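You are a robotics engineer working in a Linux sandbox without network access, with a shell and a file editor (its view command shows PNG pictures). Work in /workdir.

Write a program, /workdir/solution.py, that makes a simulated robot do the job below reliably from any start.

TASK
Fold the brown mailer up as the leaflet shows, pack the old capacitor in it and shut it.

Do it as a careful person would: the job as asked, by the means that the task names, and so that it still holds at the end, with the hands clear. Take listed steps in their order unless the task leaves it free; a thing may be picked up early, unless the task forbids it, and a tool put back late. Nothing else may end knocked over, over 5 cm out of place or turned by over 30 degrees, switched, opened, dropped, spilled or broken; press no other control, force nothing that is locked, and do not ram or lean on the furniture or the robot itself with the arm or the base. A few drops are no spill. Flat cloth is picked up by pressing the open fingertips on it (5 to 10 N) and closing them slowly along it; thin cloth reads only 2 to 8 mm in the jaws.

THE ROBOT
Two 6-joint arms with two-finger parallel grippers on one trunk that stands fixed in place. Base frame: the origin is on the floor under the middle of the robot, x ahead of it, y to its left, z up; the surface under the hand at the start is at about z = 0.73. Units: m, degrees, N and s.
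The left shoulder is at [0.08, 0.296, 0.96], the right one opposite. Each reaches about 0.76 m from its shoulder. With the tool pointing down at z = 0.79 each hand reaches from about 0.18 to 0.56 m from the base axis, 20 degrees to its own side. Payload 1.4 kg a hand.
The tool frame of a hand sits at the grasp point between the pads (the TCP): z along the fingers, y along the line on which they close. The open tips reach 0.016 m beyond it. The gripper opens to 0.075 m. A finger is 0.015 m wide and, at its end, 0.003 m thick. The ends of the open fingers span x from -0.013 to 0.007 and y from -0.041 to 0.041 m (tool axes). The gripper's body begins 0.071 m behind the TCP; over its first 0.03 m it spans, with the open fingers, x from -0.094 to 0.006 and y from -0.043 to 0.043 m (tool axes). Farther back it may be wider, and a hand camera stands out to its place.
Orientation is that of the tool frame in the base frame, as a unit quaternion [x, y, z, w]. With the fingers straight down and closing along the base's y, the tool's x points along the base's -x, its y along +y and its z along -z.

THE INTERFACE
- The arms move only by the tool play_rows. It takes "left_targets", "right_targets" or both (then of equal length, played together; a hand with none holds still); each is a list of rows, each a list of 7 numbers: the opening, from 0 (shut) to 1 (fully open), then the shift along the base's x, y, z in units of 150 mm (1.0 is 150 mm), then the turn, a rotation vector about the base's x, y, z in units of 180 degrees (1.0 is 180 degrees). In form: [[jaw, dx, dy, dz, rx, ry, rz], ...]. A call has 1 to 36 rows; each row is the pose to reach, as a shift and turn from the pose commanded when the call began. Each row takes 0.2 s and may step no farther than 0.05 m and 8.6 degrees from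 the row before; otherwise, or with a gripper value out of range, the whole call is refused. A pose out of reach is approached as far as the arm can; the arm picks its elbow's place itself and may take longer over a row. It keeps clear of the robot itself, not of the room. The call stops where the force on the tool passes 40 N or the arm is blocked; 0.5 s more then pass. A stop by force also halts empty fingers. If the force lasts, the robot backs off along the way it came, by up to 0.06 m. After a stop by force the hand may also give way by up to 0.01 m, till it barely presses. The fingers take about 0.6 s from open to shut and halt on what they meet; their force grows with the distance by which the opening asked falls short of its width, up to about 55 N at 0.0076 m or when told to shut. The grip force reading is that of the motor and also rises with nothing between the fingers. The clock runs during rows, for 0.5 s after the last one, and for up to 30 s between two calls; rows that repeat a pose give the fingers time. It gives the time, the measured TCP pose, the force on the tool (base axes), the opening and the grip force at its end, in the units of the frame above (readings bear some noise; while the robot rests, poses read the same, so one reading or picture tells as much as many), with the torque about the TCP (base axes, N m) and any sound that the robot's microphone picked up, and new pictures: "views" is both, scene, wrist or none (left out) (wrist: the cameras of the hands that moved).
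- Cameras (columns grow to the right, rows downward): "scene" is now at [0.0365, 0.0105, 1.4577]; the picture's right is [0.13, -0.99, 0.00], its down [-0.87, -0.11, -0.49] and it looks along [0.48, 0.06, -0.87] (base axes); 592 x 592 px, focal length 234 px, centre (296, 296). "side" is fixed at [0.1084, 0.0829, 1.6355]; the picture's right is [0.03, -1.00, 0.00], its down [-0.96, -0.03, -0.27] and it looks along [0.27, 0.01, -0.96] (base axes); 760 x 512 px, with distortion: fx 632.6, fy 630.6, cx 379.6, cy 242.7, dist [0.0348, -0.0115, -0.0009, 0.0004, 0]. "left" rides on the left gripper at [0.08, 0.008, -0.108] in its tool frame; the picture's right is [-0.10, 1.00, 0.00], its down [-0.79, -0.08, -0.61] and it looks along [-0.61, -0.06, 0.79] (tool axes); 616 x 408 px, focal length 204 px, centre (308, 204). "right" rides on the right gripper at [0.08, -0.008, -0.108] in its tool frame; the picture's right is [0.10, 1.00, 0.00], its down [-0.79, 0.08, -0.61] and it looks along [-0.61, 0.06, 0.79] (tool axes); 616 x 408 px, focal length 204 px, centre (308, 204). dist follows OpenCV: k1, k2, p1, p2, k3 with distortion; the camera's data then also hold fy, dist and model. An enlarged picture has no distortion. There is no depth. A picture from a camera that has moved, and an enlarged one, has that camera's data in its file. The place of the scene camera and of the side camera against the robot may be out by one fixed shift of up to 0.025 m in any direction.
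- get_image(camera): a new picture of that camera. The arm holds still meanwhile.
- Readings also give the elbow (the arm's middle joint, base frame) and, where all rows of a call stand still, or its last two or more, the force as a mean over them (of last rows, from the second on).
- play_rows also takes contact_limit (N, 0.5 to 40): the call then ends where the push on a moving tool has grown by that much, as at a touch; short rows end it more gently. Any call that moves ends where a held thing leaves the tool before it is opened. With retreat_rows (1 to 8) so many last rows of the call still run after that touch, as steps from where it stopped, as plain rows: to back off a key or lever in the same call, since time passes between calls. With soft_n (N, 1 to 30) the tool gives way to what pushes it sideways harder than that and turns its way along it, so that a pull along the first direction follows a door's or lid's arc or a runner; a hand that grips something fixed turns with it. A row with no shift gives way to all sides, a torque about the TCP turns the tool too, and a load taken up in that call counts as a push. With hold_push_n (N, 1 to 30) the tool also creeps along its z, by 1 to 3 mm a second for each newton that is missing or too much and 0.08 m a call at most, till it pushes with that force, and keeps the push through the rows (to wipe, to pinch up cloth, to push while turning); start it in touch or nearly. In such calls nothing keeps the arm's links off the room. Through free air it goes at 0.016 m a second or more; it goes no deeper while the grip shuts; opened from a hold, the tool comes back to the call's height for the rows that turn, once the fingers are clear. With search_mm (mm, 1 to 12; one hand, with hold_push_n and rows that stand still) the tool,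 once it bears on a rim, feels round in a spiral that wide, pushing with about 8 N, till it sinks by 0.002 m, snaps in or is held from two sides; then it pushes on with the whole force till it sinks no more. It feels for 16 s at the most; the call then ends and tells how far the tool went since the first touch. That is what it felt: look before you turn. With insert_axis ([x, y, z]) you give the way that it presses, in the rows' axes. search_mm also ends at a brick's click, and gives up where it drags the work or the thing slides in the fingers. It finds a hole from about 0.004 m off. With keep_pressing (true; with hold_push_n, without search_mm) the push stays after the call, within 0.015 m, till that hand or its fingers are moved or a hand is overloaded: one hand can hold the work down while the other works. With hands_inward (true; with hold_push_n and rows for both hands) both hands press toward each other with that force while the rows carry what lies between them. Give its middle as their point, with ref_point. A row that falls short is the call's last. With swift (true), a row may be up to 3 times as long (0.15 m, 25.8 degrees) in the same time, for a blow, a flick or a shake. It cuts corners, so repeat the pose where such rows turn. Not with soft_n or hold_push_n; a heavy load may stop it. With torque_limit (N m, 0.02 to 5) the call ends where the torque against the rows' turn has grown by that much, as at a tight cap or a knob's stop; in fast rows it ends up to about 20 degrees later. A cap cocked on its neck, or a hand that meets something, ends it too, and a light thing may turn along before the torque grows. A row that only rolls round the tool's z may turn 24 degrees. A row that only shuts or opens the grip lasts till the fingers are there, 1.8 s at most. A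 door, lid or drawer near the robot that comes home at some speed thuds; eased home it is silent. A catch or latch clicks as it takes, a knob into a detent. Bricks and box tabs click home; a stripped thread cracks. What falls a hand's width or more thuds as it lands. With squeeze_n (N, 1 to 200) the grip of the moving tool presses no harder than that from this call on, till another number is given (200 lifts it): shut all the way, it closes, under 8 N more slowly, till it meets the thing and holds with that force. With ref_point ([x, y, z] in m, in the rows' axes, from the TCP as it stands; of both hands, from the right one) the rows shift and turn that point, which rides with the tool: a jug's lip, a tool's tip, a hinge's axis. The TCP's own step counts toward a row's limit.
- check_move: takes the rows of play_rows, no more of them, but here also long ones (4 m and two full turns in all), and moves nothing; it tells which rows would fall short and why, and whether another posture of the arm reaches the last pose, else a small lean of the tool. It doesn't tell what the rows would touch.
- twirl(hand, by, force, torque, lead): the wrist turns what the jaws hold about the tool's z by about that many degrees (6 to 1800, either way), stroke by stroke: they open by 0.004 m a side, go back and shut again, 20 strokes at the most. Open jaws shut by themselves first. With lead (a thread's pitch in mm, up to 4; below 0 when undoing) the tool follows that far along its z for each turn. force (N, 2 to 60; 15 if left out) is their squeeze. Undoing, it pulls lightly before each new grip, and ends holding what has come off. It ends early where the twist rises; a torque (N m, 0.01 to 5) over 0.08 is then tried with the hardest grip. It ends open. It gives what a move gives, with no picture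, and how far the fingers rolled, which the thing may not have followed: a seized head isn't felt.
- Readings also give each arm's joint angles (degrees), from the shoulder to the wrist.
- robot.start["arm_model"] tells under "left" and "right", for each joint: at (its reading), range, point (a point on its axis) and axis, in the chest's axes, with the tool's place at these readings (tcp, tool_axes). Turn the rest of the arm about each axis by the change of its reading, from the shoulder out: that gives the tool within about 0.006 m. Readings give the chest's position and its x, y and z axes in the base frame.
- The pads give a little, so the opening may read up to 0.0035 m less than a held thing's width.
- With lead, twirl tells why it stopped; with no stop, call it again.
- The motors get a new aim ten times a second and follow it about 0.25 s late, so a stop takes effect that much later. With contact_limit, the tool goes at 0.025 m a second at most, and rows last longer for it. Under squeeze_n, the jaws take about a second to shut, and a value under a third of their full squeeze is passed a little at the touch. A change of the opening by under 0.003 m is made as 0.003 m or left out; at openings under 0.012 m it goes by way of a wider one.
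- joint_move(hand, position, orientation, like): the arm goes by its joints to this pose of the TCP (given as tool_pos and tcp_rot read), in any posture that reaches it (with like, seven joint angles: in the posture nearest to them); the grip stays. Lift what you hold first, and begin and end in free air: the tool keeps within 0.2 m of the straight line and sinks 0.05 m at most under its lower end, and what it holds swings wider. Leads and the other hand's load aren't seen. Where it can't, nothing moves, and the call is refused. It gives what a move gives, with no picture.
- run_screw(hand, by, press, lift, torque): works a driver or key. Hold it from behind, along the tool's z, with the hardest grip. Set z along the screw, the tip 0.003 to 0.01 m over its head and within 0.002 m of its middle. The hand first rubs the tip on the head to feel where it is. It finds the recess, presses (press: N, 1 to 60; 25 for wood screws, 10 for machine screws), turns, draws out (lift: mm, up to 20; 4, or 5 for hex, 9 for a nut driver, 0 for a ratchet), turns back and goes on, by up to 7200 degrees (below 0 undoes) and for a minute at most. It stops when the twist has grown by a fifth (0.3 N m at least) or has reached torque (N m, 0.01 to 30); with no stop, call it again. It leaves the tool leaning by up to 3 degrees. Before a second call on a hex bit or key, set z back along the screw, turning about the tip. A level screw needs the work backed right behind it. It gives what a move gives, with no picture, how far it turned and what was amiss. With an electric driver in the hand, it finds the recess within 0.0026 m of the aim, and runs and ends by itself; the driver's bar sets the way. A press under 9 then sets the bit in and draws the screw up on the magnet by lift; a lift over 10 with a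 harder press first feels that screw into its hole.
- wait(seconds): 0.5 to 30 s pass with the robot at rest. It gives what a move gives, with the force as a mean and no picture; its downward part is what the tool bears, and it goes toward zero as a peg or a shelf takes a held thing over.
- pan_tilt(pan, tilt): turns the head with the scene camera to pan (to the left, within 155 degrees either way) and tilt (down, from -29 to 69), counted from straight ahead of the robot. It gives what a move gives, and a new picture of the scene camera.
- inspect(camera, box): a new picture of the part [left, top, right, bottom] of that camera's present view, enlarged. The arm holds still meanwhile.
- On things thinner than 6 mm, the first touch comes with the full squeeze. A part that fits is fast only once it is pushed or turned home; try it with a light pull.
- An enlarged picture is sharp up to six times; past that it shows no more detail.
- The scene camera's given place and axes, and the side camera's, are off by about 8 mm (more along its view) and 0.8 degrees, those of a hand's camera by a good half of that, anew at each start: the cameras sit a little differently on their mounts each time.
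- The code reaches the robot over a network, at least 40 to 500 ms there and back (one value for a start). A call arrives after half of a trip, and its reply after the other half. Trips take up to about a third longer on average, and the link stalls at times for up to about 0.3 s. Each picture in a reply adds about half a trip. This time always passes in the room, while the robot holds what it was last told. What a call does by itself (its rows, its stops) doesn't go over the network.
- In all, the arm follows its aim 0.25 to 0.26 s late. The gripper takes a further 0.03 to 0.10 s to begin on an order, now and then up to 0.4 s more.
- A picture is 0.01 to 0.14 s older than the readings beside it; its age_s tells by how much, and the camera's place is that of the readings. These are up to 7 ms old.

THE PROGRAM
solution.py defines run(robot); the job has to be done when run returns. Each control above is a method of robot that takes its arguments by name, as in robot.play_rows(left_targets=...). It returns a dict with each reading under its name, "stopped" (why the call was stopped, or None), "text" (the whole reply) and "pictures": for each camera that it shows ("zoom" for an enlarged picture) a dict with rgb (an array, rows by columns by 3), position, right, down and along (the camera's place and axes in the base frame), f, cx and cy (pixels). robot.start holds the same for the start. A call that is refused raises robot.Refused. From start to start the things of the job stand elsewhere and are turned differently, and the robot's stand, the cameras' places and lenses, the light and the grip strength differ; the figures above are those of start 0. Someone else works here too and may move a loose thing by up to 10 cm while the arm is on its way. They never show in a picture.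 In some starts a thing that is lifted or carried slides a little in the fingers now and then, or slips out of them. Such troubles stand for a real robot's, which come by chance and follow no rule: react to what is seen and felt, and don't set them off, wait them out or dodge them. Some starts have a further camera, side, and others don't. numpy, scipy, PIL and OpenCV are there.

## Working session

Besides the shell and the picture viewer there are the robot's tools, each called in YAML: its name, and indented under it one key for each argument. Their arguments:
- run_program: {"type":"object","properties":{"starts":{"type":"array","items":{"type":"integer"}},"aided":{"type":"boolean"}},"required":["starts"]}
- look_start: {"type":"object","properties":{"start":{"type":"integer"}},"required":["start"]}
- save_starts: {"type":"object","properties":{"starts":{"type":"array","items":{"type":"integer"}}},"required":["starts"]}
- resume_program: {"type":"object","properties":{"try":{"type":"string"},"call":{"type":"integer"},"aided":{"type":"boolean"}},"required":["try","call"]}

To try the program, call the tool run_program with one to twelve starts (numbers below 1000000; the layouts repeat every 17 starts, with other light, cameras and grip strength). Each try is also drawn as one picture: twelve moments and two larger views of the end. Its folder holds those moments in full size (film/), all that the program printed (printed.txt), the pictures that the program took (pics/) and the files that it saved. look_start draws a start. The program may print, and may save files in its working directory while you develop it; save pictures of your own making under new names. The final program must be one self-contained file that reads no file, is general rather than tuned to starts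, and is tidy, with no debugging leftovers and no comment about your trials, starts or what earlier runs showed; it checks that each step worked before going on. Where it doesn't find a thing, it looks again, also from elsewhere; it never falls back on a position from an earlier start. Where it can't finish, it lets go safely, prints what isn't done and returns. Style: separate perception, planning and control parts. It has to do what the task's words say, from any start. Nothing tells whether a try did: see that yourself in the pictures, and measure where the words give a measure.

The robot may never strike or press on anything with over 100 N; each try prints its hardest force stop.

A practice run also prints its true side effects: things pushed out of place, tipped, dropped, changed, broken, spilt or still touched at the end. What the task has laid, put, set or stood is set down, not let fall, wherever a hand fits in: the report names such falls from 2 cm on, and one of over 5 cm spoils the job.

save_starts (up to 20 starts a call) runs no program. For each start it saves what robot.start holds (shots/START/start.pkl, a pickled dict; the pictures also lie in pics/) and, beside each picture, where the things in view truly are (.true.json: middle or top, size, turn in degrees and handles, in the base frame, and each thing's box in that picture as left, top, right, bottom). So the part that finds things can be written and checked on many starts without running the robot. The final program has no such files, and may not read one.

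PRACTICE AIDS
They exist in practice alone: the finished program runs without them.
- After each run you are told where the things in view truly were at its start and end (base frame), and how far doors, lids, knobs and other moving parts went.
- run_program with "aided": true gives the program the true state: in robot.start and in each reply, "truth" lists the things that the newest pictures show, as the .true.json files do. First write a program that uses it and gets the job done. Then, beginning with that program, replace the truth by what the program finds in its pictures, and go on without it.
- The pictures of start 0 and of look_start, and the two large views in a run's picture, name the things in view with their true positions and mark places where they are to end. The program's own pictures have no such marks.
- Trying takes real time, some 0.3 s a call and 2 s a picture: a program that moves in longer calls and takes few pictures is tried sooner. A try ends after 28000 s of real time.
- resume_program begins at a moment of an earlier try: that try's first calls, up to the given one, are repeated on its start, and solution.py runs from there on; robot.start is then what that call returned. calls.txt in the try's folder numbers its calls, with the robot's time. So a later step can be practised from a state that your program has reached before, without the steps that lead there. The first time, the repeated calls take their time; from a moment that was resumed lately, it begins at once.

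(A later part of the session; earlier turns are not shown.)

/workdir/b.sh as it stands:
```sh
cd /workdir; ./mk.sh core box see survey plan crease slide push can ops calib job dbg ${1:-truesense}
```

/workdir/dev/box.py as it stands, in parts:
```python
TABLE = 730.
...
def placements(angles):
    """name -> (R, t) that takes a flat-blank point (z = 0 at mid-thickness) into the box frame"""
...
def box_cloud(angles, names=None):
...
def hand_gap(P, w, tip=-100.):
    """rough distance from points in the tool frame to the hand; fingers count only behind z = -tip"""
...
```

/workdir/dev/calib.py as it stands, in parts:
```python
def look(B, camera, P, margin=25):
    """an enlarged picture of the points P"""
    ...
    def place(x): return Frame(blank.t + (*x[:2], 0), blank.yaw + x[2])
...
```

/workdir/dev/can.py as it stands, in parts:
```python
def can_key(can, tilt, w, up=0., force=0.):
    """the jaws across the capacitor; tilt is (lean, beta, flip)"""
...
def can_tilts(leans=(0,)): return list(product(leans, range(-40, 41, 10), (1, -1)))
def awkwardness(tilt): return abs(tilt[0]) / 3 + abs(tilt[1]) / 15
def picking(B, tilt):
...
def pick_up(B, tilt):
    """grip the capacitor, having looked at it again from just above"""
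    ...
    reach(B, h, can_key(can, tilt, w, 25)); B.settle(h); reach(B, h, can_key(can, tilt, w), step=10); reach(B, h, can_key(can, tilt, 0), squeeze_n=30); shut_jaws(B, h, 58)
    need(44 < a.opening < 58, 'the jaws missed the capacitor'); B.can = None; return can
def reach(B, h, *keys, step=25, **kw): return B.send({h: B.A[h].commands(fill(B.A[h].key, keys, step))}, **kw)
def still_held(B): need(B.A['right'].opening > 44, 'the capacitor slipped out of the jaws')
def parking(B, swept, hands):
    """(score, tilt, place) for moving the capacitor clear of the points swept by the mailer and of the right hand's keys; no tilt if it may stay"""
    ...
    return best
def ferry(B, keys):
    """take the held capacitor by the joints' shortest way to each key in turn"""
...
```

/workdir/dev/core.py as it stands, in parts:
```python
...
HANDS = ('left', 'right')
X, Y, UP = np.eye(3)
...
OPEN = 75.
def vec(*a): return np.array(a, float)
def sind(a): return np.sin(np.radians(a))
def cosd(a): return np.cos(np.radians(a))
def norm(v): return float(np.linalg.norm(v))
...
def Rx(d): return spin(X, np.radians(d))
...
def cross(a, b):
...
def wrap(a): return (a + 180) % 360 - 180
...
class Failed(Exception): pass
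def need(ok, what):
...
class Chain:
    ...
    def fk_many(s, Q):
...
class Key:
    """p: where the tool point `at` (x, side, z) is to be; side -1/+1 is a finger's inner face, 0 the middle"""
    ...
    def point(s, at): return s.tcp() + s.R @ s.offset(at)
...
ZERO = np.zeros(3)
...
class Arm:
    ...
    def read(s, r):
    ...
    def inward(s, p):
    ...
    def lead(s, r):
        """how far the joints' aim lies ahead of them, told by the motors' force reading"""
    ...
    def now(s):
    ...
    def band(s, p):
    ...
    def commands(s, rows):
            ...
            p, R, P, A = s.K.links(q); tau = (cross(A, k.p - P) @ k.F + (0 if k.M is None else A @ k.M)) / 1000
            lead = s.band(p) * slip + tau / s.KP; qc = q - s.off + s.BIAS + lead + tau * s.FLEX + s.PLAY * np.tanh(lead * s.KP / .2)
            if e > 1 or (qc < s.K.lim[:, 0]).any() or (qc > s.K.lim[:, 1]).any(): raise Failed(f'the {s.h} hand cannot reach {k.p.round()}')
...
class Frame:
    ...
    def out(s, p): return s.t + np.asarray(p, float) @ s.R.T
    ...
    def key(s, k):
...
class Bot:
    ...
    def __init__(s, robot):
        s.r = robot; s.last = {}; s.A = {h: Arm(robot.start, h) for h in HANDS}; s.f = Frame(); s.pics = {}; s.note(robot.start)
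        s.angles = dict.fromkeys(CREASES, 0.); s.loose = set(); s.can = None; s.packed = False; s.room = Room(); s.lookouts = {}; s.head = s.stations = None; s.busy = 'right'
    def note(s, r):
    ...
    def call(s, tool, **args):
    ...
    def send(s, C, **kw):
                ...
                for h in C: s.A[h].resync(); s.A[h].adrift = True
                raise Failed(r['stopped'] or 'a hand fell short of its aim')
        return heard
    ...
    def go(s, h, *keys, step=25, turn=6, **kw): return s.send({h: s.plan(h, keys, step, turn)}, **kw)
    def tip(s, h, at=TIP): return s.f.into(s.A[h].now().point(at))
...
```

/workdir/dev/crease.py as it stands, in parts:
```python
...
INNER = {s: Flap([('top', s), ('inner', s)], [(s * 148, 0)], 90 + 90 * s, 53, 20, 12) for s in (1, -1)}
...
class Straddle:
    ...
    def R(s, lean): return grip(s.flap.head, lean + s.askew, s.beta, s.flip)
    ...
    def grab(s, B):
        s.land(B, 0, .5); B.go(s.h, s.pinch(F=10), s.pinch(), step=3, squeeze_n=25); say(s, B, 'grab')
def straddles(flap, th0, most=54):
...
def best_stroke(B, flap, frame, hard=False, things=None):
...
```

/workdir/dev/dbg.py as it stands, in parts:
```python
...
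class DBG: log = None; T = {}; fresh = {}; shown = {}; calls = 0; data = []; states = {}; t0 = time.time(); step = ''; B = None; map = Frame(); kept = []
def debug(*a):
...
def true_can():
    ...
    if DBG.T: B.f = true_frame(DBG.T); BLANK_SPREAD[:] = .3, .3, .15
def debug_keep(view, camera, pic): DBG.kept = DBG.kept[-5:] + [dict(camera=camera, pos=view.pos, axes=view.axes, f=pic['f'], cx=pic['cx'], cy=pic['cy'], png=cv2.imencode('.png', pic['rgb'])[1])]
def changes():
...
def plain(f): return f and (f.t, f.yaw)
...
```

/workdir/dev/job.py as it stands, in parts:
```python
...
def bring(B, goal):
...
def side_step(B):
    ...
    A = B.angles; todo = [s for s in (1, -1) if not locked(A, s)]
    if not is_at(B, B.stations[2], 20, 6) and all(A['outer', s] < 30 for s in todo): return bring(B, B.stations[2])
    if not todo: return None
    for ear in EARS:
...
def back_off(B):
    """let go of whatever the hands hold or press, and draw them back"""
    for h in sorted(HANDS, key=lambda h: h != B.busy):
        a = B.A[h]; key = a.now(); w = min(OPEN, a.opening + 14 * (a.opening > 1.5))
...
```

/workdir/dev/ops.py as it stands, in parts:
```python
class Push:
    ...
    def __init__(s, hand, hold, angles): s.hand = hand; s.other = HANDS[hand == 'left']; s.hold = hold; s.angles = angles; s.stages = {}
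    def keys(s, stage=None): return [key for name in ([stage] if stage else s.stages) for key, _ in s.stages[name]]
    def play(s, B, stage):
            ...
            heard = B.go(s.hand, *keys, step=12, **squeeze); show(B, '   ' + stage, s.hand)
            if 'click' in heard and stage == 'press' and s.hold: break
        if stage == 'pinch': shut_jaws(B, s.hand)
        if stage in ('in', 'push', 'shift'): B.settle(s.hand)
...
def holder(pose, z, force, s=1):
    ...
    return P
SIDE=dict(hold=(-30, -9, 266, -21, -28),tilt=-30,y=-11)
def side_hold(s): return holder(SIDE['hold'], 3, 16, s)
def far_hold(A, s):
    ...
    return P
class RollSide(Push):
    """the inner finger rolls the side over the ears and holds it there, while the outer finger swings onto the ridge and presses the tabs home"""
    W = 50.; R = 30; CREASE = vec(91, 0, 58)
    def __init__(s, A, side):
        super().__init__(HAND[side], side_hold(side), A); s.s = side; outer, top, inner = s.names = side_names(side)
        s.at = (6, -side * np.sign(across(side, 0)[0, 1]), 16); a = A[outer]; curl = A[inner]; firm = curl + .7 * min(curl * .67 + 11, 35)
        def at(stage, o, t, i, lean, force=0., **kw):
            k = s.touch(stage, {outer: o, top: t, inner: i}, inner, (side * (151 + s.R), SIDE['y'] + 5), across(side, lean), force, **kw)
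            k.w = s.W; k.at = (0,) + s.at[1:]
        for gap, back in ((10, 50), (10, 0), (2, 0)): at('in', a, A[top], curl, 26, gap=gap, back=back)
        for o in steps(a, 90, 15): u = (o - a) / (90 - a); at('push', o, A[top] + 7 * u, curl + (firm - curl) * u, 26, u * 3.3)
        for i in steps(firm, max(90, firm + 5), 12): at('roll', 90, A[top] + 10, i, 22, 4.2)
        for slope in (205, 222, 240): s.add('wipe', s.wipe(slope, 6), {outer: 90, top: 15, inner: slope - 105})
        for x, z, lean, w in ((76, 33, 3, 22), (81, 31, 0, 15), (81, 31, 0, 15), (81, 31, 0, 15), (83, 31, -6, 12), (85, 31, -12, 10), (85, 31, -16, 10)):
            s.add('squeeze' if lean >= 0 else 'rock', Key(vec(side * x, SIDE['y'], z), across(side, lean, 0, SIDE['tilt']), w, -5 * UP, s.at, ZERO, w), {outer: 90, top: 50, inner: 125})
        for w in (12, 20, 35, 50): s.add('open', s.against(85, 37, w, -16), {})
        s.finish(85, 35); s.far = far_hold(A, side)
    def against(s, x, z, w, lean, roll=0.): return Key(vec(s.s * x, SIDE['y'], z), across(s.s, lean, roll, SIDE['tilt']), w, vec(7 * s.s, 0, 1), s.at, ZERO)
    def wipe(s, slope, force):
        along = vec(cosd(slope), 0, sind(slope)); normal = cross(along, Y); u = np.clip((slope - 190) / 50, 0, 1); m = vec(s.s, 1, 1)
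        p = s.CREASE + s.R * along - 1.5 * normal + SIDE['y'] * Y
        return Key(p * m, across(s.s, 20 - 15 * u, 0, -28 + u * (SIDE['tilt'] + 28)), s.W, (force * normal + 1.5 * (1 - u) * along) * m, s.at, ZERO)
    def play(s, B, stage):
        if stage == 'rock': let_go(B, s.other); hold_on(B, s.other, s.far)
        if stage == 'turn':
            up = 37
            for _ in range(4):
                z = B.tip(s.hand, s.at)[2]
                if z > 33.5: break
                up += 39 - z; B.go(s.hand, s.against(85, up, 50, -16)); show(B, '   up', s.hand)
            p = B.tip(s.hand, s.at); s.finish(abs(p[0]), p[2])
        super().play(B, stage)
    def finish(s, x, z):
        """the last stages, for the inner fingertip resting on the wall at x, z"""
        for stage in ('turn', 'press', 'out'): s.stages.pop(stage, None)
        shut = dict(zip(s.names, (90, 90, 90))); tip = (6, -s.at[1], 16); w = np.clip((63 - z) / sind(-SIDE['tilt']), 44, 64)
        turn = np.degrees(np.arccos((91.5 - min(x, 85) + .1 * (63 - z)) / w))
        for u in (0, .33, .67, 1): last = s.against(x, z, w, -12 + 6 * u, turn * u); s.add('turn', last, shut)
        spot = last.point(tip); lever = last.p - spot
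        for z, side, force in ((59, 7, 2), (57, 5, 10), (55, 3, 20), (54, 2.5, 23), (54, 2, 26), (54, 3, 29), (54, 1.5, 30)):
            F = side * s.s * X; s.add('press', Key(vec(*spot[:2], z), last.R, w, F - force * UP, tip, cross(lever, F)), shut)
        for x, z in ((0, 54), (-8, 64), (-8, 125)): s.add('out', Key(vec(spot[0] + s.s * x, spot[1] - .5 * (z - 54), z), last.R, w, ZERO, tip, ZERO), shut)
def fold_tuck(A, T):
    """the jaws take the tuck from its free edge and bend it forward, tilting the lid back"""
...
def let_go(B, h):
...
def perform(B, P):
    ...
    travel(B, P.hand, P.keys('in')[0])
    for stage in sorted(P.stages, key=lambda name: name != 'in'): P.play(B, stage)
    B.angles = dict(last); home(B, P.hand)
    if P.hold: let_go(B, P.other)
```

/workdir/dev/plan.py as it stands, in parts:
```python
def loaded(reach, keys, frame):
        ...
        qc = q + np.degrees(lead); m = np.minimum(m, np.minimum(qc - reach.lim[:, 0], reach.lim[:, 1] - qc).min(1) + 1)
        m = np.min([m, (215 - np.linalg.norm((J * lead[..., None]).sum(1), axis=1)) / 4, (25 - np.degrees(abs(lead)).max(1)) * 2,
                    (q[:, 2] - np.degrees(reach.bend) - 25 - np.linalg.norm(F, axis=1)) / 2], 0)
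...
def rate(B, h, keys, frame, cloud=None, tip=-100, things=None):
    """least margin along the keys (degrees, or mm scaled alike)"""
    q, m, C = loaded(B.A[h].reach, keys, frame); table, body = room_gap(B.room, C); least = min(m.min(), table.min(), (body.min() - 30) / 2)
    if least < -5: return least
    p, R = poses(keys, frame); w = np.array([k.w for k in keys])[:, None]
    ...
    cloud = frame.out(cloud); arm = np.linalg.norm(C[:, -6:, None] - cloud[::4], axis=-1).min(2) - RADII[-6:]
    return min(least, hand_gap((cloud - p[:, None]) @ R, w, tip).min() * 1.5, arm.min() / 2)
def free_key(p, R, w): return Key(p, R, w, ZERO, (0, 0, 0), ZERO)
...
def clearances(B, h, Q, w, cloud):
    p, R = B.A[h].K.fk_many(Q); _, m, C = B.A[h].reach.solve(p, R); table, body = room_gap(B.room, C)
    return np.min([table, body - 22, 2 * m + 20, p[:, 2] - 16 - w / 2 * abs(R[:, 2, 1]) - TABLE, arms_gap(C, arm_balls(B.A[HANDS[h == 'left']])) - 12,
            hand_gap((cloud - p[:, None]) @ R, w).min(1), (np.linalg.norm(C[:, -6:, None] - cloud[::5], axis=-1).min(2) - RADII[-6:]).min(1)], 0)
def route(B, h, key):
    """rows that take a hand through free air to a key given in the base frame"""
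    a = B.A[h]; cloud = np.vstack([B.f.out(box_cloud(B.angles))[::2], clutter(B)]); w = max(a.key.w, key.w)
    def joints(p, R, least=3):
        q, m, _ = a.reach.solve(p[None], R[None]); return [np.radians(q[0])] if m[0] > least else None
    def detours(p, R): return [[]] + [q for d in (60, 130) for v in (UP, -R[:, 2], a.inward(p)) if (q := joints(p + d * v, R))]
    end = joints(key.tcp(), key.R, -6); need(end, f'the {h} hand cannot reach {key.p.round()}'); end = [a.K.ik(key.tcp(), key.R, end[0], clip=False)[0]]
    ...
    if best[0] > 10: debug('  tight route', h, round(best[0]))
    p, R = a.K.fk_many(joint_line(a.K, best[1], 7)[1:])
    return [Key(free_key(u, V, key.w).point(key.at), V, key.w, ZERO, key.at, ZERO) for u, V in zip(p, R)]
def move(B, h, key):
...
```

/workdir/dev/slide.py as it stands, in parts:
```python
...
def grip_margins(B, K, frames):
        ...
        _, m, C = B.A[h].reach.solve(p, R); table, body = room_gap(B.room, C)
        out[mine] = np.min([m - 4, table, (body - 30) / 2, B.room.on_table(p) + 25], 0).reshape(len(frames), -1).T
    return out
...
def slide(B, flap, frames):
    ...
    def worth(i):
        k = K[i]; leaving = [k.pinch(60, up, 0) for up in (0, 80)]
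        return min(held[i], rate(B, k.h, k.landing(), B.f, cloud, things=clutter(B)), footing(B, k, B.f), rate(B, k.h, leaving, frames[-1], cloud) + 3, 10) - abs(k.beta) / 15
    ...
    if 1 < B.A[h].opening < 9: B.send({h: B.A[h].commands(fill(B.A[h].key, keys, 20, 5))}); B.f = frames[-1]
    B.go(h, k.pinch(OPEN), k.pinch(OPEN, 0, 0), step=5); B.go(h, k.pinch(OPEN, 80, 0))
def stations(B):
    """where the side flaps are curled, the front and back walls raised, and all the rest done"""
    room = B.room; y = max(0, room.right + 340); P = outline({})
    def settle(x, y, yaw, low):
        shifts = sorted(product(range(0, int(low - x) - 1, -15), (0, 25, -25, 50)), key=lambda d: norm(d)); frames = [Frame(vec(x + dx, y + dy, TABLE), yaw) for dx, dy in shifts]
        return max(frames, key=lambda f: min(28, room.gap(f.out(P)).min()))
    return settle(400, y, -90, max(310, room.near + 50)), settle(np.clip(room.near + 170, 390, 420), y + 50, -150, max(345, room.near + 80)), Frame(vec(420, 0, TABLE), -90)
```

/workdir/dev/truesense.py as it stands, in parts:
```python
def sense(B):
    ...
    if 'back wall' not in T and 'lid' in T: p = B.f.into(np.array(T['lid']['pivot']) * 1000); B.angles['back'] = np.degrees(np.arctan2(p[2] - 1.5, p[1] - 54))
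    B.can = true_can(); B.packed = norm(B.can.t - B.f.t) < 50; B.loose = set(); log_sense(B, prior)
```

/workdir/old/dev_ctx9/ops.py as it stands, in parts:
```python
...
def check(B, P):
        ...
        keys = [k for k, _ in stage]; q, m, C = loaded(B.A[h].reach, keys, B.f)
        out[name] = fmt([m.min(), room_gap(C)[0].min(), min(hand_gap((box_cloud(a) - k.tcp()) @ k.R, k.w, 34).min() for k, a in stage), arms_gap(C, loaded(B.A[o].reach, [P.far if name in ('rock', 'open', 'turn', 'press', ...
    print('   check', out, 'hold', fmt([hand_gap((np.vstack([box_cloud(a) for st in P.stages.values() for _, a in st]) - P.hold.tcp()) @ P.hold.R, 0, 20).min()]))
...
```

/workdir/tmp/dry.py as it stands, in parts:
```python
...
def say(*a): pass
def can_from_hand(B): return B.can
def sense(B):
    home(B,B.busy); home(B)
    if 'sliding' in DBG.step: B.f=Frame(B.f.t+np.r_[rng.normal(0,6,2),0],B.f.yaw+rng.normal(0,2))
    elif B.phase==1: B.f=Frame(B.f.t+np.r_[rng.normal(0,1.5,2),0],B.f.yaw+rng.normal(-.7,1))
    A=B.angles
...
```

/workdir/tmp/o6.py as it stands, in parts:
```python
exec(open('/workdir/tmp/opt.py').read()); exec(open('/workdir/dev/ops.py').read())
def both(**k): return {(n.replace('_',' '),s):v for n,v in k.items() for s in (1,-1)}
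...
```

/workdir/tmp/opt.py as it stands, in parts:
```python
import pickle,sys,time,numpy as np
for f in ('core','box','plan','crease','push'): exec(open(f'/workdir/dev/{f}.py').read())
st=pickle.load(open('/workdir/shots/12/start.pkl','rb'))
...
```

View /workdir/tmp/a.png

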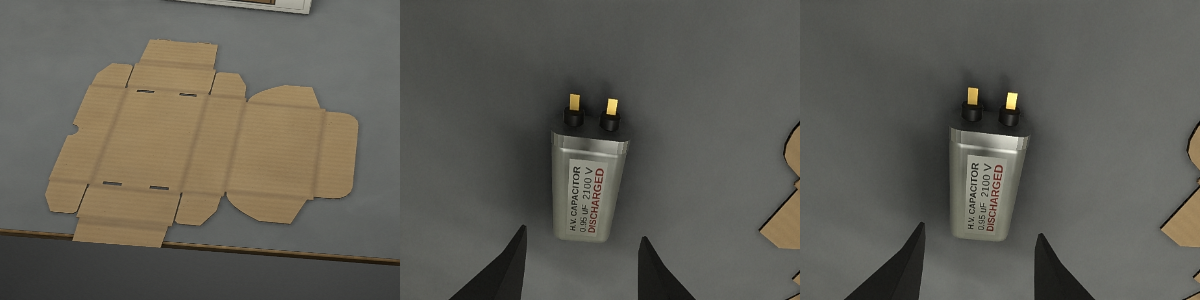

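```bash
cd /workdir; cp -r dev old/dev076; python3 - <<'E'
import re
def sub(f,a,b,n=1):
    p=f'dev/{f}.py'; s=open(p).read(); assert a in s,(f,a); open(p,'w').write(s.replace(a,b,n))
# lead clamp
sub('core',"            lead = s.band(p) * slip + tau / s.KP;","            give = tau * (1 / s.KP + s.FLEX); tau = tau / max(1, norm(give @ cross(A, k.p - P)) / 188, np.degrees(abs(give).max()) / 24)\n            lead = s.band(p) * slip + tau / s.KP;")
sub('core',"raise Failed(r['stopped'] or 'a hand fell short of its aim')","debug('   reply:', r['text'][:400]); raise Failed(r['stopped'] or 'a hand fell short of its aim')")
sub('core',"s.busy = 'right'","s.busy = 'right'; s.held = None")
sub('plan',"(215 - np.linalg.norm((J * lead[..., None]).sum(1), axis=1)) / 4","(205 - np.linalg.norm((J * lead[..., None]).sum(1), axis=1)) / 4")
sub('plan',"(body.min() - 30) / 2)\n    if least","(body.min() - 38) / 2)\n    if least")
sub('plan',"return min(least, hand_gap((cloud - p[:, None]) @ R, w, tip).min() * 1.5, arm.min() / 2)","tall = .15 * np.maximum(0, cloud[:, 2] - TABLE - 58)\n    return min(least, (hand_gap((cloud - p[:, None]) @ R, w, tip) - tall).min() * 1.5, arm.min() / 2)")
# routes with a held thing
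sub('plan',"""    return np.min([table, body - 22,""","""    if B.held is not None and h == 'right':
        load = p[:, None] + B.held @ R.transpose(0, 2, 1); table = np.min([table, load[..., 2].min(1) - TABLE + 8, cKDTree(cloud).query(load)[0].min(1) - 4, B.room.gap(load).min(1) + 10], 0)
    return np.min([table, body - 26,""")
sub('plan',"w = max(a.key.w, key.w)\n","w = max(a.opening, key.w)\n")
sub('plan',"for d in (60, 130) for v in (UP, -R[:, 2], a.inward(p))","for d in (60, 130) for v in (UP, -R[:, 2], a.inward(p), .7 * (UP - X))")
sub('plan',"    p, R = a.K.fk_many(joint_line(a.K, best[1], 7)[1:])\n    return [Key(free_key(u, V, key.w).point(key.at), V, key.w, ZERO, key.at, ZERO)","    p, R = a.K.fk_many(joint_line(a.K, best[1], 7 if best[0] < 6 and B.held is None else 4)[1:])\n    return [Key(free_key(u, V, key.w).point(key.at), V, key.w, key.F, key.at, ZERO)")
# slide
sub('crease',"step=3, squeeze_n=25); say(s, B, 'grab')","step=3, squeeze_n=25); shut_jaws(B, s.h); say(s, B, 'grab')")
sub('slide',"B.go(h, k.pinch(OPEN), k.pinch(OPEN, 0, 0), step=5); B.go(h, k.pinch(OPEN, 80, 0))","B.go(h, k.pinch(0, 1, 0), k.pinch(0, 5, 0), k.pinch(14, 6, 0), k.pinch(30, 7, 0), k.pinch(55, 12, 0), step=5); B.go(h, k.pinch(55, 80, 0))")
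sub('slide',"leaving = [k.pinch(60, up, 0) for up in (0, 80)]","leaving = [k.pinch(55, up, 0) for up in (0, 40, 80)]")
sub('slide',"(body - 30) / 2","(body - 36) / 2")
s=open('dev/slide.py').read(); s=s[:s.index('def stations(B):')]+'''def stations(B):
    """where the side flaps are curled, the front and back walls raised, and all the rest done"""
    room = B.room; y = max(0, room.right + 340); P = outline({})
    def settle(x, y, yaws, low, worth=lambda f: 0):
        shifts = sorted(product(range(0, int(low - x) - 1, -15), (0, 25, -25, 50)), key=lambda d: norm(d))
        frames = [max((Frame(vec(x + dx, y + dy, TABLE), yaw) for dx, dy in shifts), key=lambda f: min(28, room.gap(f.out(P)).min())) for yaw in yaws]
        return max(frames, key=lambda f: min(room.gap(f.out(P)).min() - 14, 8) + worth(f))
    curling = settle(400, y, (-90, -105, -120, -135), max(355, room.near + 50), lambda f: min(6, *(best_stroke(B, flap, f)[0] for flap in INNER.values())))
    return curling, settle(np.clip(room.near + 135, 385, 420), y / 2 + 40, [-152], max(370, room.near + 105)), Frame(vec(420, 0, TABLE), -90)
'''; open('dev/slide.py','w').write(s)
# capacitor
s=open('dev/can.py').read(); a=s.index('def ferry'); s=s[:a]+'''def carry(B, key): move(B, 'right', key); still_held(B); B.settle('right')
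def set_down(B, can, tilt):
    """lower the held capacitor onto the table, from just above its place"""
    reach(B, 'right', can_key(can, tilt, 0, 6, 3), *[can_key(can, tilt, 0, -2, -1)] * 2, step=10); B.held = None; B.can = can
    reach(B, 'right', *[can_key(can, tilt, OPEN)] * 3, can_key(can, tilt, OPEN, 60))
def park(B, tilt, place):
    debug('park', tilt, place.t[:2], place.yaw); can = pick_up(B, tilt); level = (0,) + tilt[1:]
    reach(B, 'right', can_key(can, tilt, 0, 22, 3)); carry(B, can_key(place, level, 0, 22, 3)); set_down(B, place, level)
def pack(B):
    h = 'right'; cloud = B.f.out(box_cloud(B.angles)); lean = Rx(11)
    def inside(turn, tilt, w, up, force=0):
        return B.f.key(Key(vec(0, 1, 28) + up * (lean @ UP), lean @ grip(turn + 90, 0, *tilt[1:]), w, force * UP, (0, 0, 0), ZERO))
    def worth(o):
        turn, tilt = o; keys = [inside(turn, tilt, 59, up) for up in (0, 70)]; placing = min(rate(B, h, keys, Frame()), rate(B, h, keys, Frame(), cloud) + 28)
        return min(picking(B, tilt), placing - awkwardness(tilt)) - abs(wrap(B.f.yaw + turn - B.can.yaw)) / 100
    turn, tilt = max(product((0, 180), can_tilts((0, -9, 9))), key=worth); debug('pack', turn, tilt, round(worth((turn, tilt)))); need(worth((turn, tilt)) > -6, 'the capacitor is out of reach')
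    can = pick_up(B, tilt); reach(B, h, can_key(can, tilt, 0, 40, 3)); near = inside(turn, tilt, 0, 72, 3); near.p = near.p + B.f.R @ vec(70, -45, 0)
    carry(B, near); reach(B, h, inside(turn, tilt, 0, 66, 3), step=15); B.settle(h); still_held(B); show(B, 'over', h)
    reach(B, h, *[inside(turn, tilt, 0, up, force) for up, force in ((12, 3), (2, 2), (-1, -1))], step=10); show(B, 'down', h)
    need(B.tip(h, (0, 0, 0))[2] < 40, 'the capacitor does not go into the mailer'); B.held = None
    reach(B, h, *[inside(turn, tilt, 59, 0)] * 3, inside(turn, tilt, 59, 75), step=15); B.can = Frame(B.f.out((0, 0, 3)), B.f.yaw); B.packed = True
def put_back(B):
    """return a capacitor that is still held to where it was picked up"""
    can, tilt = B.picked; key = B.A['right'].now()
    reach(B, 'right', Key(vec(*key.p[:2], max(key.p[2], TABLE + 95)), key.R, 0., 3 * UP, (0, 0, 0), ZERO), step=12); carry(B, can_key(can, tilt, 0, 22, 3)); set_down(B, can, tilt)
'''; open('dev/can.py','w').write(s)
sub('can',"B.can = None; return can","key = can_key(can, tilt, 0)\n    B.held = (can.out(CAN[::2]) - key.p) @ key.R; B.picked = can, tilt; B.can = None; return can")
sub('can',"def still_held(B): need(B.A['right'].opening > 44, 'the capacitor slipped out of the jaws')","def still_held(B):\n    if B.A['right'].opening < 44: B.held = None; raise Failed('the capacitor slipped out of the jaws')")
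sub('job','''    for h in sorted(HANDS, key=lambda h: h != B.busy):''','''    if B.held is not None:
        try: still_held(B); put_back(B)
        except Failed as why: debug('  putting back:', why); B.held = None
    for h in sorted(HANDS, key=lambda h: h != B.busy):''')
sub('job',"    if not is_at(B, B.stations[2], 20, 6) and all(A['outer', s] < 30 for s in todo): return bring(B, B.stations[2])\n","    raised = any(A['outer', s] > 30 for s in todo)\n    if not B.packed and not is_at(B, B.stations[2], 30 if raised else 20, 9 if raised else 6): return bring(B, B.stations[2])\n")
# pushes
sub('ops',"    def keys(s, stage=None)","    def run(s, B):\n        for stage in sorted(s.stages, key=lambda name: name != 'in'): s.play(B, stage)\n    def keys(s, stage=None)")
sub('ops',"""            if 'click' in heard and stage == 'press' and s.hold: break\n""","""            if 'click' in heard and stage == 'press' and s.hold: return True\n""")
sub('ops',"    for stage in sorted(P.stages, key=lambda name: name != 'in'): P.play(B, stage)\n    B.angles = dict(last); home","    P.run(B); B.angles = dict(last); home")
s=open('dev/ops.py').read(); a=s.index('class RollSide'); b=s.index('def fold_tuck')
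s=s[:a]+'''class RollSide(Push):
    """the inner finger rolls the side over the ears and holds it there, while the outer finger swings onto the ridge and presses the tabs home"""
    W = 50.; R = 30; CREASE = vec(91, 0, 58); Y = -11; TILT = -30
    def __init__(s, A, side):
        super().__init__(HAND[side], side_hold(side), A); s.s = side; outer, top, inner = s.names = side_names(side); s.far = far_hold(A, side)
        s.at = (6, -side * np.sign(across(side, 0)[0, 1]), 16)
        if A[top] + A[inner] < 85: s.push_inner_wall(A)
        else: s.push_outer_wall(A)
        for slope in (205, 222, 240): s.add('wipe', s.wipe(slope, 6), {outer: 90, top: 15, inner: slope - 105})
        for x, z, lean, w in ((76, 34, 3, 22), (81, 33, 0, 15), (81, 33, 0, 15), (81, 33, 0, 15)): s.add('squeeze', s.pinch(x, z, lean, w, 3), {outer: 90, top: 50, inner: 125})
        s.finish(85, 34)
    def push_inner_wall(s, A):
        outer, top, inner = s.names; a = A[outer]; curl = A[inner]; firm = curl + .7 * min(curl * .67 + 11, 35)
        def at(stage, o, t, i, lean, force=0., **kw):
            k = s.touch(stage, {outer: o, top: t, inner: i}, inner, (s.s * (151 + s.R), s.Y + 5), across(s.s, lean), force, **kw)
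            k.w = s.W; k.at = (0,) + s.at[1:]
        for gap, back in ((10, 50), (10, 0), (2, 0)): at('in', a, A[top], curl, 26, gap=gap, back=back)
        for o in steps(a, 90, 15): u = (o - a) / (90 - a); at('push', o, A[top] + 7 * u, curl + (firm - curl) * u, 26, u * 3.3)
        for i in steps(firm, max(90, firm + 5), 12): at('roll', 90, A[top] + 10, i, 22, 4.2)
    def push_outer_wall(s, A):
        """a side that has sprung back rolled up is stood up by the outer finger"""
        outer = s.names[0]; a = min(A[outer], 80)
        def at(stage, o, lean, w, force=0., gap=0., back=0.):
            Q, t = placements({**A, outer: o})[outer]; R = across(s.s, lean)
            s.add(stage, Key(t + Q @ vec(s.s * 135, s.Y + 5, -1.5 - gap) - back * R[:, 2], R, w, force * Q[:, 2], (0, -s.at[1], 16), ZERO), {outer: o})
        for gap, back in ((12, 55), (12, 0), (2, 0)): at('in', a, 33, 62, gap=gap, back=back)
        for o in steps(a, 91, 12): at('push', o, 33, 62, 7 * (o - a) / (91 - a))
        for lean, w in ((20, 45), (10, 37), (2, 35)): at('roll', 91, lean, w, 7)
    def pinch(s, x, z, lean=0., w=12., force=0.): return Key(vec(s.s * x, s.Y, z), across(s.s, lean, 0, s.TILT), w, -force * UP, s.at, ZERO, w)
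    def against(s, x, z, w, lean, roll=0., rise=0.): return Key(vec(s.s * x, s.Y, z), across(s.s, lean, roll, s.TILT), w, vec(7 * s.s, 0, rise), s.at, ZERO)
    def wipe(s, slope, force):
        along = vec(cosd(slope), 0, sind(slope)); normal = cross(along, Y); u = np.clip((slope - 190) / 50, 0, 1); m = vec(s.s, 1, 1)
        p = s.CREASE + s.R * along - 1.5 * normal + s.Y * Y
        return Key(p * m, across(s.s, 20 - 15 * u, 0, -28 + u * (s.TILT + 28)), s.W, (force * normal + 1.5 * (1 - u) * along) * m, s.at, ZERO)
    def grip(s, B, z):
        """squeeze the doubled wall; gives the inner fingertip's place"""
        B.go(s.hand, *[s.pinch(83, z)] * 3, squeeze_n=50); shut_jaws(B, s.hand, 13); show(B, '   grip', s.hand); p = B.tip(s.hand, s.at); return abs(p[0]), p[2]
    def run(s, B):
        for stage in ('in', 'push', 'roll', 'wipe', 'squeeze'): s.play(B, stage)
        shut_jaws(B, s.hand, 13); z = B.tip(s.hand, s.at)[2]
        for rise in (4, 6):
            if z > 29.5: break
            B.go(s.hand, *[s.against(85, z, w, -4) for w in (12, 22, 22)], s.against(85, 35, 22, -4, rise=rise), s.against(85, 35, 22, -4, rise=rise)); show(B, '   up', s.hand); z = s.grip(B, 34)[1]
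        B.go(s.hand, s.pinch(83, z, force=1)); let_go(B, s.other); hold_on(B, s.other, s.far)
        for _ in range(3):
            x, z = s.grip(B, max(z, 30)); s.finish(np.clip(x, 81, 89), z); s.play(B, 'open'); s.play(B, 'turn')
            if s.play(B, 'press'): return s.play(B, 'out')
            B.go(s.hand, *s.keys('turn')[::-1], s.against(85, z, 30, -4), step=12); show(B, '   back', s.hand)
        loose = [s.wipe(slope, force) for slope, force in ((240, 4), (222, 2), (205, 0))]; B.go(s.hand, *loose, lifted(loose[-1], 90, vec(.5 * s.s, -.2, .85)), step=10)
        raise Failed('the tabs did not click')
    def finish(s, x, z):
        """the last stages, for the inner fingertip resting on the wall at x, z"""
        for stage in ('open', 'turn', 'press', 'out'): s.stages.pop(stage, None)
        shut = dict(zip(s.names, (90, 90, 90))); tip = (6, -s.at[1], 16); w = np.clip((64 - z) / sind(-s.TILT), 44, 70)
        for opening, lean in ((12, 0), (20, -3), (35, -8), (50, -12)): s.add('open', s.against(x, z, opening, lean), {})
        turn = np.degrees(np.arccos((6.5 + .1 * (63 - z)) / w))
        for u in (0, .33, .67, 1): last = s.against(x, z, w, -12 + 6 * u, turn * u); s.add('turn', last, shut)
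        spot = last.point(tip); lever = last.p - spot
        for z, side, force in ((59, 7, 2), (57, 5, 10), (55, 3, 20), (54, 2.5, 23), (54, 2, 26), (54, 3, 29), (54, 1.5, 30), (54, 4, 31), (54, 1, 31), (54, 3, 31), (54, .5, 31)):
            F = side * s.s * X; s.add('press', Key(vec(*spot[:2], z), last.R, w, F - force * UP, tip, cross(lever, F)), shut)
        for x, z in ((0, 54), (-8, 64), (-8, 125)): s.add('out', Key(vec(spot[0] + s.s * x, spot[1] - .5 * (z - 54), z), last.R, w, ZERO, tip, ZERO), shut)
'''+s[b:]
s=s.replace("SIDE=dict(hold=(-30, -9, 266, -21, -28),tilt=-30,y=-11)\ndef side_hold(s): return holder(SIDE['hold'], 3, 16, s)","def side_hold(s): return holder((-30, -9, 266, -21, -28), 3, 16, s)")
open('dev/ops.py','w').write(s)
# dataset: every look, with the truth
sub('dbg',"png=cv2.imencode('.png', pic['rgb'])[1])]","png=cv2.imencode('.png', pic['rgb'])[1])]")
sub('calib',"def can_from_hand(B):\n    B.call('wait', seconds=.5); return find_can(look(B, 'right', B.can.out(CAN * (1.8, 3, 1)), 10), B.can.t[2], B.can.t)\n","")
open('dev/truesense.py','a').write('''def can_from_hand(B):
    B.call('wait', seconds=.5); look(B, 'right', B.can.out(CAN * (1.8, 3, 1)), 10); seen = true_can()
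    with open('cans.pkl', 'ab') as out: pickle.dump(dict(view=DBG.kept[-1], prior=plain(B.can), truth=plain(seen)), out)
    return Frame(seen.t, B.can.yaw + wrap(2 * (seen.yaw - B.can.yaw)) / 2)
''')
sub('truesense',"B.packed = norm(B.can.t - B.f.t) < 50;","B.packed = norm(B.can.t - B.f.t) < 50 and B.can.t[2] < TABLE + 10;")
sub('dbg',"('rock', 'open', 'turn', 'press', 'out')","('open', 'turn', 'press', 'out')")
E
sed -i "s/^def can_from_hand(B): return B.can/def can_from_hand(B): return B.can/" tmp/dry.py
cd tmp; (OMP_NUM_THREADS=1 python3 dry.py 0 2 4 6 8 10 12 14 16 > d1.txt 2>&1 &) ; OMP_NUM_THREADS=1 python3 dry.py 1 3 5 7 9 11 13 15 > d2.txt 2>&1; sleep 25; cut -c1-150 d1.txt d2.txt; grep -c "tight route" dry*.txt | tr '\n' ' '; grep -h FAILED dry*.txt | sort | uniq -c | head
```

```text
0 t 914 real 12 dict_values([1, 5, 3, 4, 1, 4, 2, 2, 1, 2, 1, 1]) fw=90 bw=92 l=91 tf=87 rfe=88 rbe=88 row=90 rwt=90 riw=90 rlw=88 lfe=88 lbe=88 low=9
2 t 925 real 15 dict_values([1, 5, 5, 2, 1, 4, 2, 2, 1, 2, 1, 1]) fw=90 bw=92 l=91 tf=87 rfe=88 rbe=88 row=90 rwt=90 riw=90 rlw=88 lfe=88 lbe=88 low=9
4 t 862 real 12 dict_values([1, 5, 3, 2, 1, 4, 2, 2, 1, 2, 1, 1]) fw=90 bw=92 l=91 tf=87 rfe=88 rbe=88 row=90 rwt=90 riw=90 rlw=88 lfe=88 lbe=88 low=9
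6 t 943 real 11 dict_values([1, 5, 4, 4, 1, 4, 2, 2, 1, 2, 1, 1]) fw=90 bw=92 l=91 tf=87 rfe=88 rbe=88 row=90 rwt=90 riw=90 rlw=88 lfe=88 lbe=88 low=9
8 t 959 real 14 dict_values([1, 5, 5, 4, 1, 4, 2, 2, 1, 2, 1, 1]) fw=90 bw=92 l=91 tf=87 rfe=88 rbe=88 row=90 rwt=90 riw=90 rlw=88 lfe=88 lbe=88 low=9
10 Not done: raising the front wall
t 430 real 6 dict_values([1, 4, 1, 9]) fw=6 bw=0 l=0 tf=0 rfe=0 rbe=0 row=0 rwt=0 riw=58 rlw=0 lfe=0 lbe=0 low=0 lwt=0 liw=21 llw=0
12 t 907 real 11 dict_values([1, 5, 2, 4, 1, 4, 2, 2, 1, 2, 1, 1]) fw=90 bw=92 l=91 tf=87 rfe=88 rbe=88 row=90 rwt=90 riw=90 rlw=88 lfe=88 lbe=88 low=
14 t 918 real 12 dict_values([1, 5, 4, 2, 1, 4, 2, 2, 1, 2, 1, 1]) fw=90 bw=92 l=91 tf=87 rfe=88 rbe=88 row=90 rwt=90 riw=90 rlw=88 lfe=88 lbe=88 low=
16 t 971 real 24 dict_values([1, 5, 6, 4, 1, 4, 2, 2, 1, 2, 1, 1]) fw=90 bw=92 l=91 tf=87 rfe=88 rbe=88 row=90 rwt=90 riw=90 rlw=88 lfe=88 lbe=88 low=
1 t 982 real 19 dict_values([1, 7, 4, 4, 1, 4, 2, 2, 1, 2, 1, 1]) fw=90 bw=92 l=91 tf=87 rfe=88 rbe=88 row=90 rwt=90 riw=90 rlw=88 lfe=88 lbe=88 low=9
3 t 927 real 14 dict_values([1, 5, 5, 2, 1, 4, 2, 2, 1, 2, 1, 1]) fw=90 bw=92 l=91 tf=87 rfe=88 rbe=88 row=90 rwt=90 riw=90 rlw=88 lfe=88 lbe=88 low=9
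5 Not done: raising the front wall
t 234 real 5 dict_values([1, 4, 1, 9]) fw=22 bw=0 l=0 tf=0 rfe=0 rbe=0 row=0 rwt=0 riw=58 rlw=0 lfe=0 lbe=0 low=0 lwt=0 liw=21 llw=0
7 t 941 real 13 dict_values([1, 5, 5, 4, 1, 4, 2, 2, 1, 2, 1, 1]) fw=90 bw=92 l=91 tf=87 rfe=88 rbe=88 row=90 rwt=90 riw=90 rlw=88 lfe=88 lbe=88 low=9
9 t 926 real 13 dict_values([1, 5, 4, 4, 1, 4, 2, 2, 1, 2, 1, 1]) fw=90 bw=92 l=91 tf=87 rfe=88 rbe=88 row=90 rwt=90 riw=90 rlw=88 lfe=88 lbe=88 low=9
11 t 917 real 11 dict_values([1, 5, 3, 4, 1, 4, 2, 2, 1, 2, 1, 1]) fw=90 bw=92 l=91 tf=87 rfe=88 rbe=88 row=90 rwt=90 riw=90 rlw=88 lfe=88 lbe=88 low=
13 t 882 real 12 dict_values([1, 5, 3, 2, 1, 4, 2, 2, 1, 2, 1, 1]) fw=90 bw=92 l=91 tf=87 rfe=88 rbe=88 row=90 rwt=90 riw=90 rlw=88 lfe=88 lbe=88 low=
15 t 900 real 12 dict_values([1, 5, 3, 4, 1, 4, 2, 2, 1, 2, 1, 1]) fw=90 bw=92 l=91 tf=87 rfe=88 rbe=88 row=90 rwt=90 riw=90 rlw=88 lfe=88 lbe=88 low=
dry0.txt:0 dry1.txt:0 dry10.txt:0 dry11.txt:0 dry12.txt:0 dry13.txt:0 dry14.txt:0 dry15.txt:0 dry16.txt:0 dry2.txt:0 dry3.txt:0 dry4.txt:0 dry5.txt:0 dry6.txt:0 dry7.txt:0 dry8.txt:0 dry9.txt:0       7 FAILED no hand reaches a flap
      1 FAILED the left hand cannot reach [444. 100. 733.]
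      4 FAILED the left hand cannot reach [444. 101. 733.]
      1 FAILED the left hand cannot reach [445.  98. 733.]
      1 FAILED the left hand cannot reach [445.  99. 733.]
```

```bash
cd /workdir/tmp; grep -h "^room" dry?.txt dry??.txt | cut -c1-100; grep -h "stroke front" dry5.txt dry10.txt dry1.txt dry6.txt dry0.txt| cut -c1-80 | awk 'NR%2' | head -20; grep -B2 -m1 "raising the front" dry5.txt dry10.txt | cut -c1-100; grep -h "^parking\|^pack" dry*.txt | tr '\n' ';'
```

```text
room 192 -398 [([355.0, 0.0], -90), ([385.0, 40.0], -152), ([420.0, 0.0], -90)]
room 300 -346 [([400.0, 0.0], -90), ([420.0, 40.0], -152), ([420.0, 0.0], -90)]
room 200 -446 [([355.0, 0.0], -90), ([385.0, 40.0], -152), ([420.0, 0.0], -90)]
room 252 -346 [([400.0, 0.0], -90), ([387.0, 40.0], -152), ([420.0, 0.0], -90)]
room 252 -298 [([400.0, 42.0], -90), ([387.0, 61.0], -152), ([420.0, 0.0], -90)]
room 304 -298 [([400.0, 42.0], -90), ([420.0, 61.0], -152), ([420.0, 0.0], -90)]
room 300 -398 [([400.0, 0.0], -90), ([420.0, 40.0], -152), ([420.0, 0.0], -90)]
room 200 -398 [([355.0, 0.0], -90), ([385.0, 40.0], -152), ([420.0, 0.0], -90)]
room 252 -398 [([400.0, 0.0], -90), ([387.0, 40.0], -152), ([420.0, 0.0], -90)]
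room 200 -398 [([355.0, 0.0], -90), ([385.0, 40.0], -152), ([420.0, 0.0], -90)]
room 304 -346 [([400.0, 0.0], -90), ([420.0, 40.0], -152), ([420.0, 0.0], -90)]
room 300 -398 [([400.0, 0.0], -90), ([420.0, 40.0], -152), ([420.0, 0.0], -90)]
room 252 -454 [([400.0, 0.0], -90), ([387.0, 40.0], -152), ([420.0, 0.0], -90)]
room 300 -346 [([400.0, 0.0], -90), ([420.0, 40.0], -152), ([420.0, 0.0], -90)]
room 204 -398 [([355.0, 0.0], -90), ([385.0, 40.0], -152), ([420.0, 0.0], -90)]
room 200 -450 [([355.0, 0.0], -90), ([385.0, 40.0], -152), ([420.0, 0.0], -90)]
room 300 -398 [([400.0, 0.0], -90), ([420.0, 40.0], -152), ([420.0, 0.0], -90)]
stroke front 0->140 left [-45. -54.] 40 -1 score -4
stroke front 22->140 right [ 45. -54.] 20 -1 score -5
stroke front 22->140 right [ 45. -54.] 20 -1 score -5
stroke front 22->140 right [ 45. -54.] 20 -1 score -5
stroke front 0->140 left [-45. -54.] 30 1 score -2
stroke front -8->140 left [-45. -54.] 30 1 score -2
stroke front -16->140 left [-45. -54.] 30 1 score -2
stroke front -24->140 right [ 45. -54.] 20 -1 score -2
stroke front 0->140 right [ 45. -54.] 20 -1 score -2
stroke front 42->140 right [ 45. -54.] 20 -1 score 10
stroke front 0->140 right [ 45. -54.] 20 -1 score -2
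stroke front 42->140 right [ 45. -54.] 20 -1 score 8
stroke front 0->140 right [ 45. -54.] 10 -1 score -1
stroke front 42->140 right [ 45. -54.] 10 -1 score 6
dry5.txt-slide ('top', 1) left [148.   0.] -10 1 score 9 to [420.  61.] -152
dry5.txt-   = 414,59 yaw -154.2 can 458,-234,730 riw=58 liw=21
dry5.txt:## raising the front wall call 795 @207
--
dry10.txt-slide ('top', 1) left [148.   0.] 0 1 score 10 to [420.  40.] -152
dry10.txt-   = 420,49 yaw -151.6 can 428,-312,730 riw=58 liw=21
dry10.txt:## raising the front wall call 1816 @230
parking 12;pack 0 (0, 0, -1) -1;parking 3;pack 0 (0, 0, -1) -1;parking 3;parking 15;pack 0 (0, 0, -1) -1;parking 14;pack 180 (0, 0, 1) -2;parking 1;pack 180 (0, 0, 1) -1;parking 12;pack 0 (0, 0, -1) -1;parking 14;pack 0 (0, 0, -1) -1;parking 13;pack 180 (0, 0, 1) -1;parking 13;pack 0 (0, 0, -1) -1;parking 4;pack 180 (0, 0, 1) -1;parking -6;pack 180 (0, 0, 1) -2;parking -3;parking 12;pack 0 (0, 0, -1) -1;parking 12;pack 0 (0, 0, -1) -1;parking 14;pack 180 (0, 0, 1) -1;parking 13;pack 180 (0, 0, 1) -1;
```

```bash
cd /workdir; sed -i 's/(205 - np.linalg.norm((J/(215 - np.linalg.norm((J/' dev/plan.py; sed -i 's/np.clip(room.near + 135, 385, 420), y \/ 2 + 40, \[-152\], max(370, room.near + 105)/max(room.near + 132, 388), y \/ 3 + 40, [-151], max(370, room.near + 115)/' dev/slide.py; sed -i 's/Frame(), cloud) + 28)/Frame(), cloud) + 38)/' dev/can.py
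cd tmp; (OMP_NUM_THREADS=1 python3 dry.py 0 4 6 10  > d1.txt 2>&1 &) ; OMP_NUM_THREADS=1 python3 dry.py 1 5 13 16 > d2.txt 2>&1; sleep 5; cut -c1-70 d1.txt d2.txt; grep -h FAILED dry{0,4,6,10,1,5,13,16}.txt | sort | uniq -c | head; grep -h "stroke front" dry{5,10,16}.txt | awk '{print $3,$4,$NF}' | tr '\n' ';'; cd ..; ./b.sh; python3 -c "import ast;ast.parse(open('solution.py').read())"
```

```text
0 t 913 real 11 dict_values([1, 5, 3, 4, 1, 4, 2, 2, 1, 2, 1, 1]) fw=9
4 t 865 real 11 dict_values([1, 5, 3, 2, 1, 4, 2, 2, 1, 2, 1, 1]) fw=9
6 t 917 real 14 dict_values([1, 5, 4, 4, 1, 4, 2, 2, 1, 2, 1, 1]) fw=9
10 t 927 real 10 dict_values([1, 5, 2, 4, 1, 4, 2, 2, 1, 2, 1, 1]) fw=
1 t 984 real 18 dict_values([1, 7, 4, 4, 1, 4, 2, 2, 1, 2, 1, 1]) fw=9
5 t 933 real 11 dict_values([1, 5, 3, 4, 1, 4, 2, 2, 1, 2, 1, 1]) fw=9
13 t 878 real 12 dict_values([1, 5, 3, 2, 1, 4, 2, 2, 1, 2, 1, 1]) fw=
16 t 910 real 24 dict_values([1, 5, 3, 4, 1, 4, 2, 2, 1, 2, 1, 1]) fw=
0->140 right -1;22->140 right -1;42->140 right 6;77->155 right 1;0->140 right 1;22->140 right 1;42->140 right 6;77->155 right 2;0->140 right 1;22->140 right 0;42->140 right 6;77->155 right 1;
```

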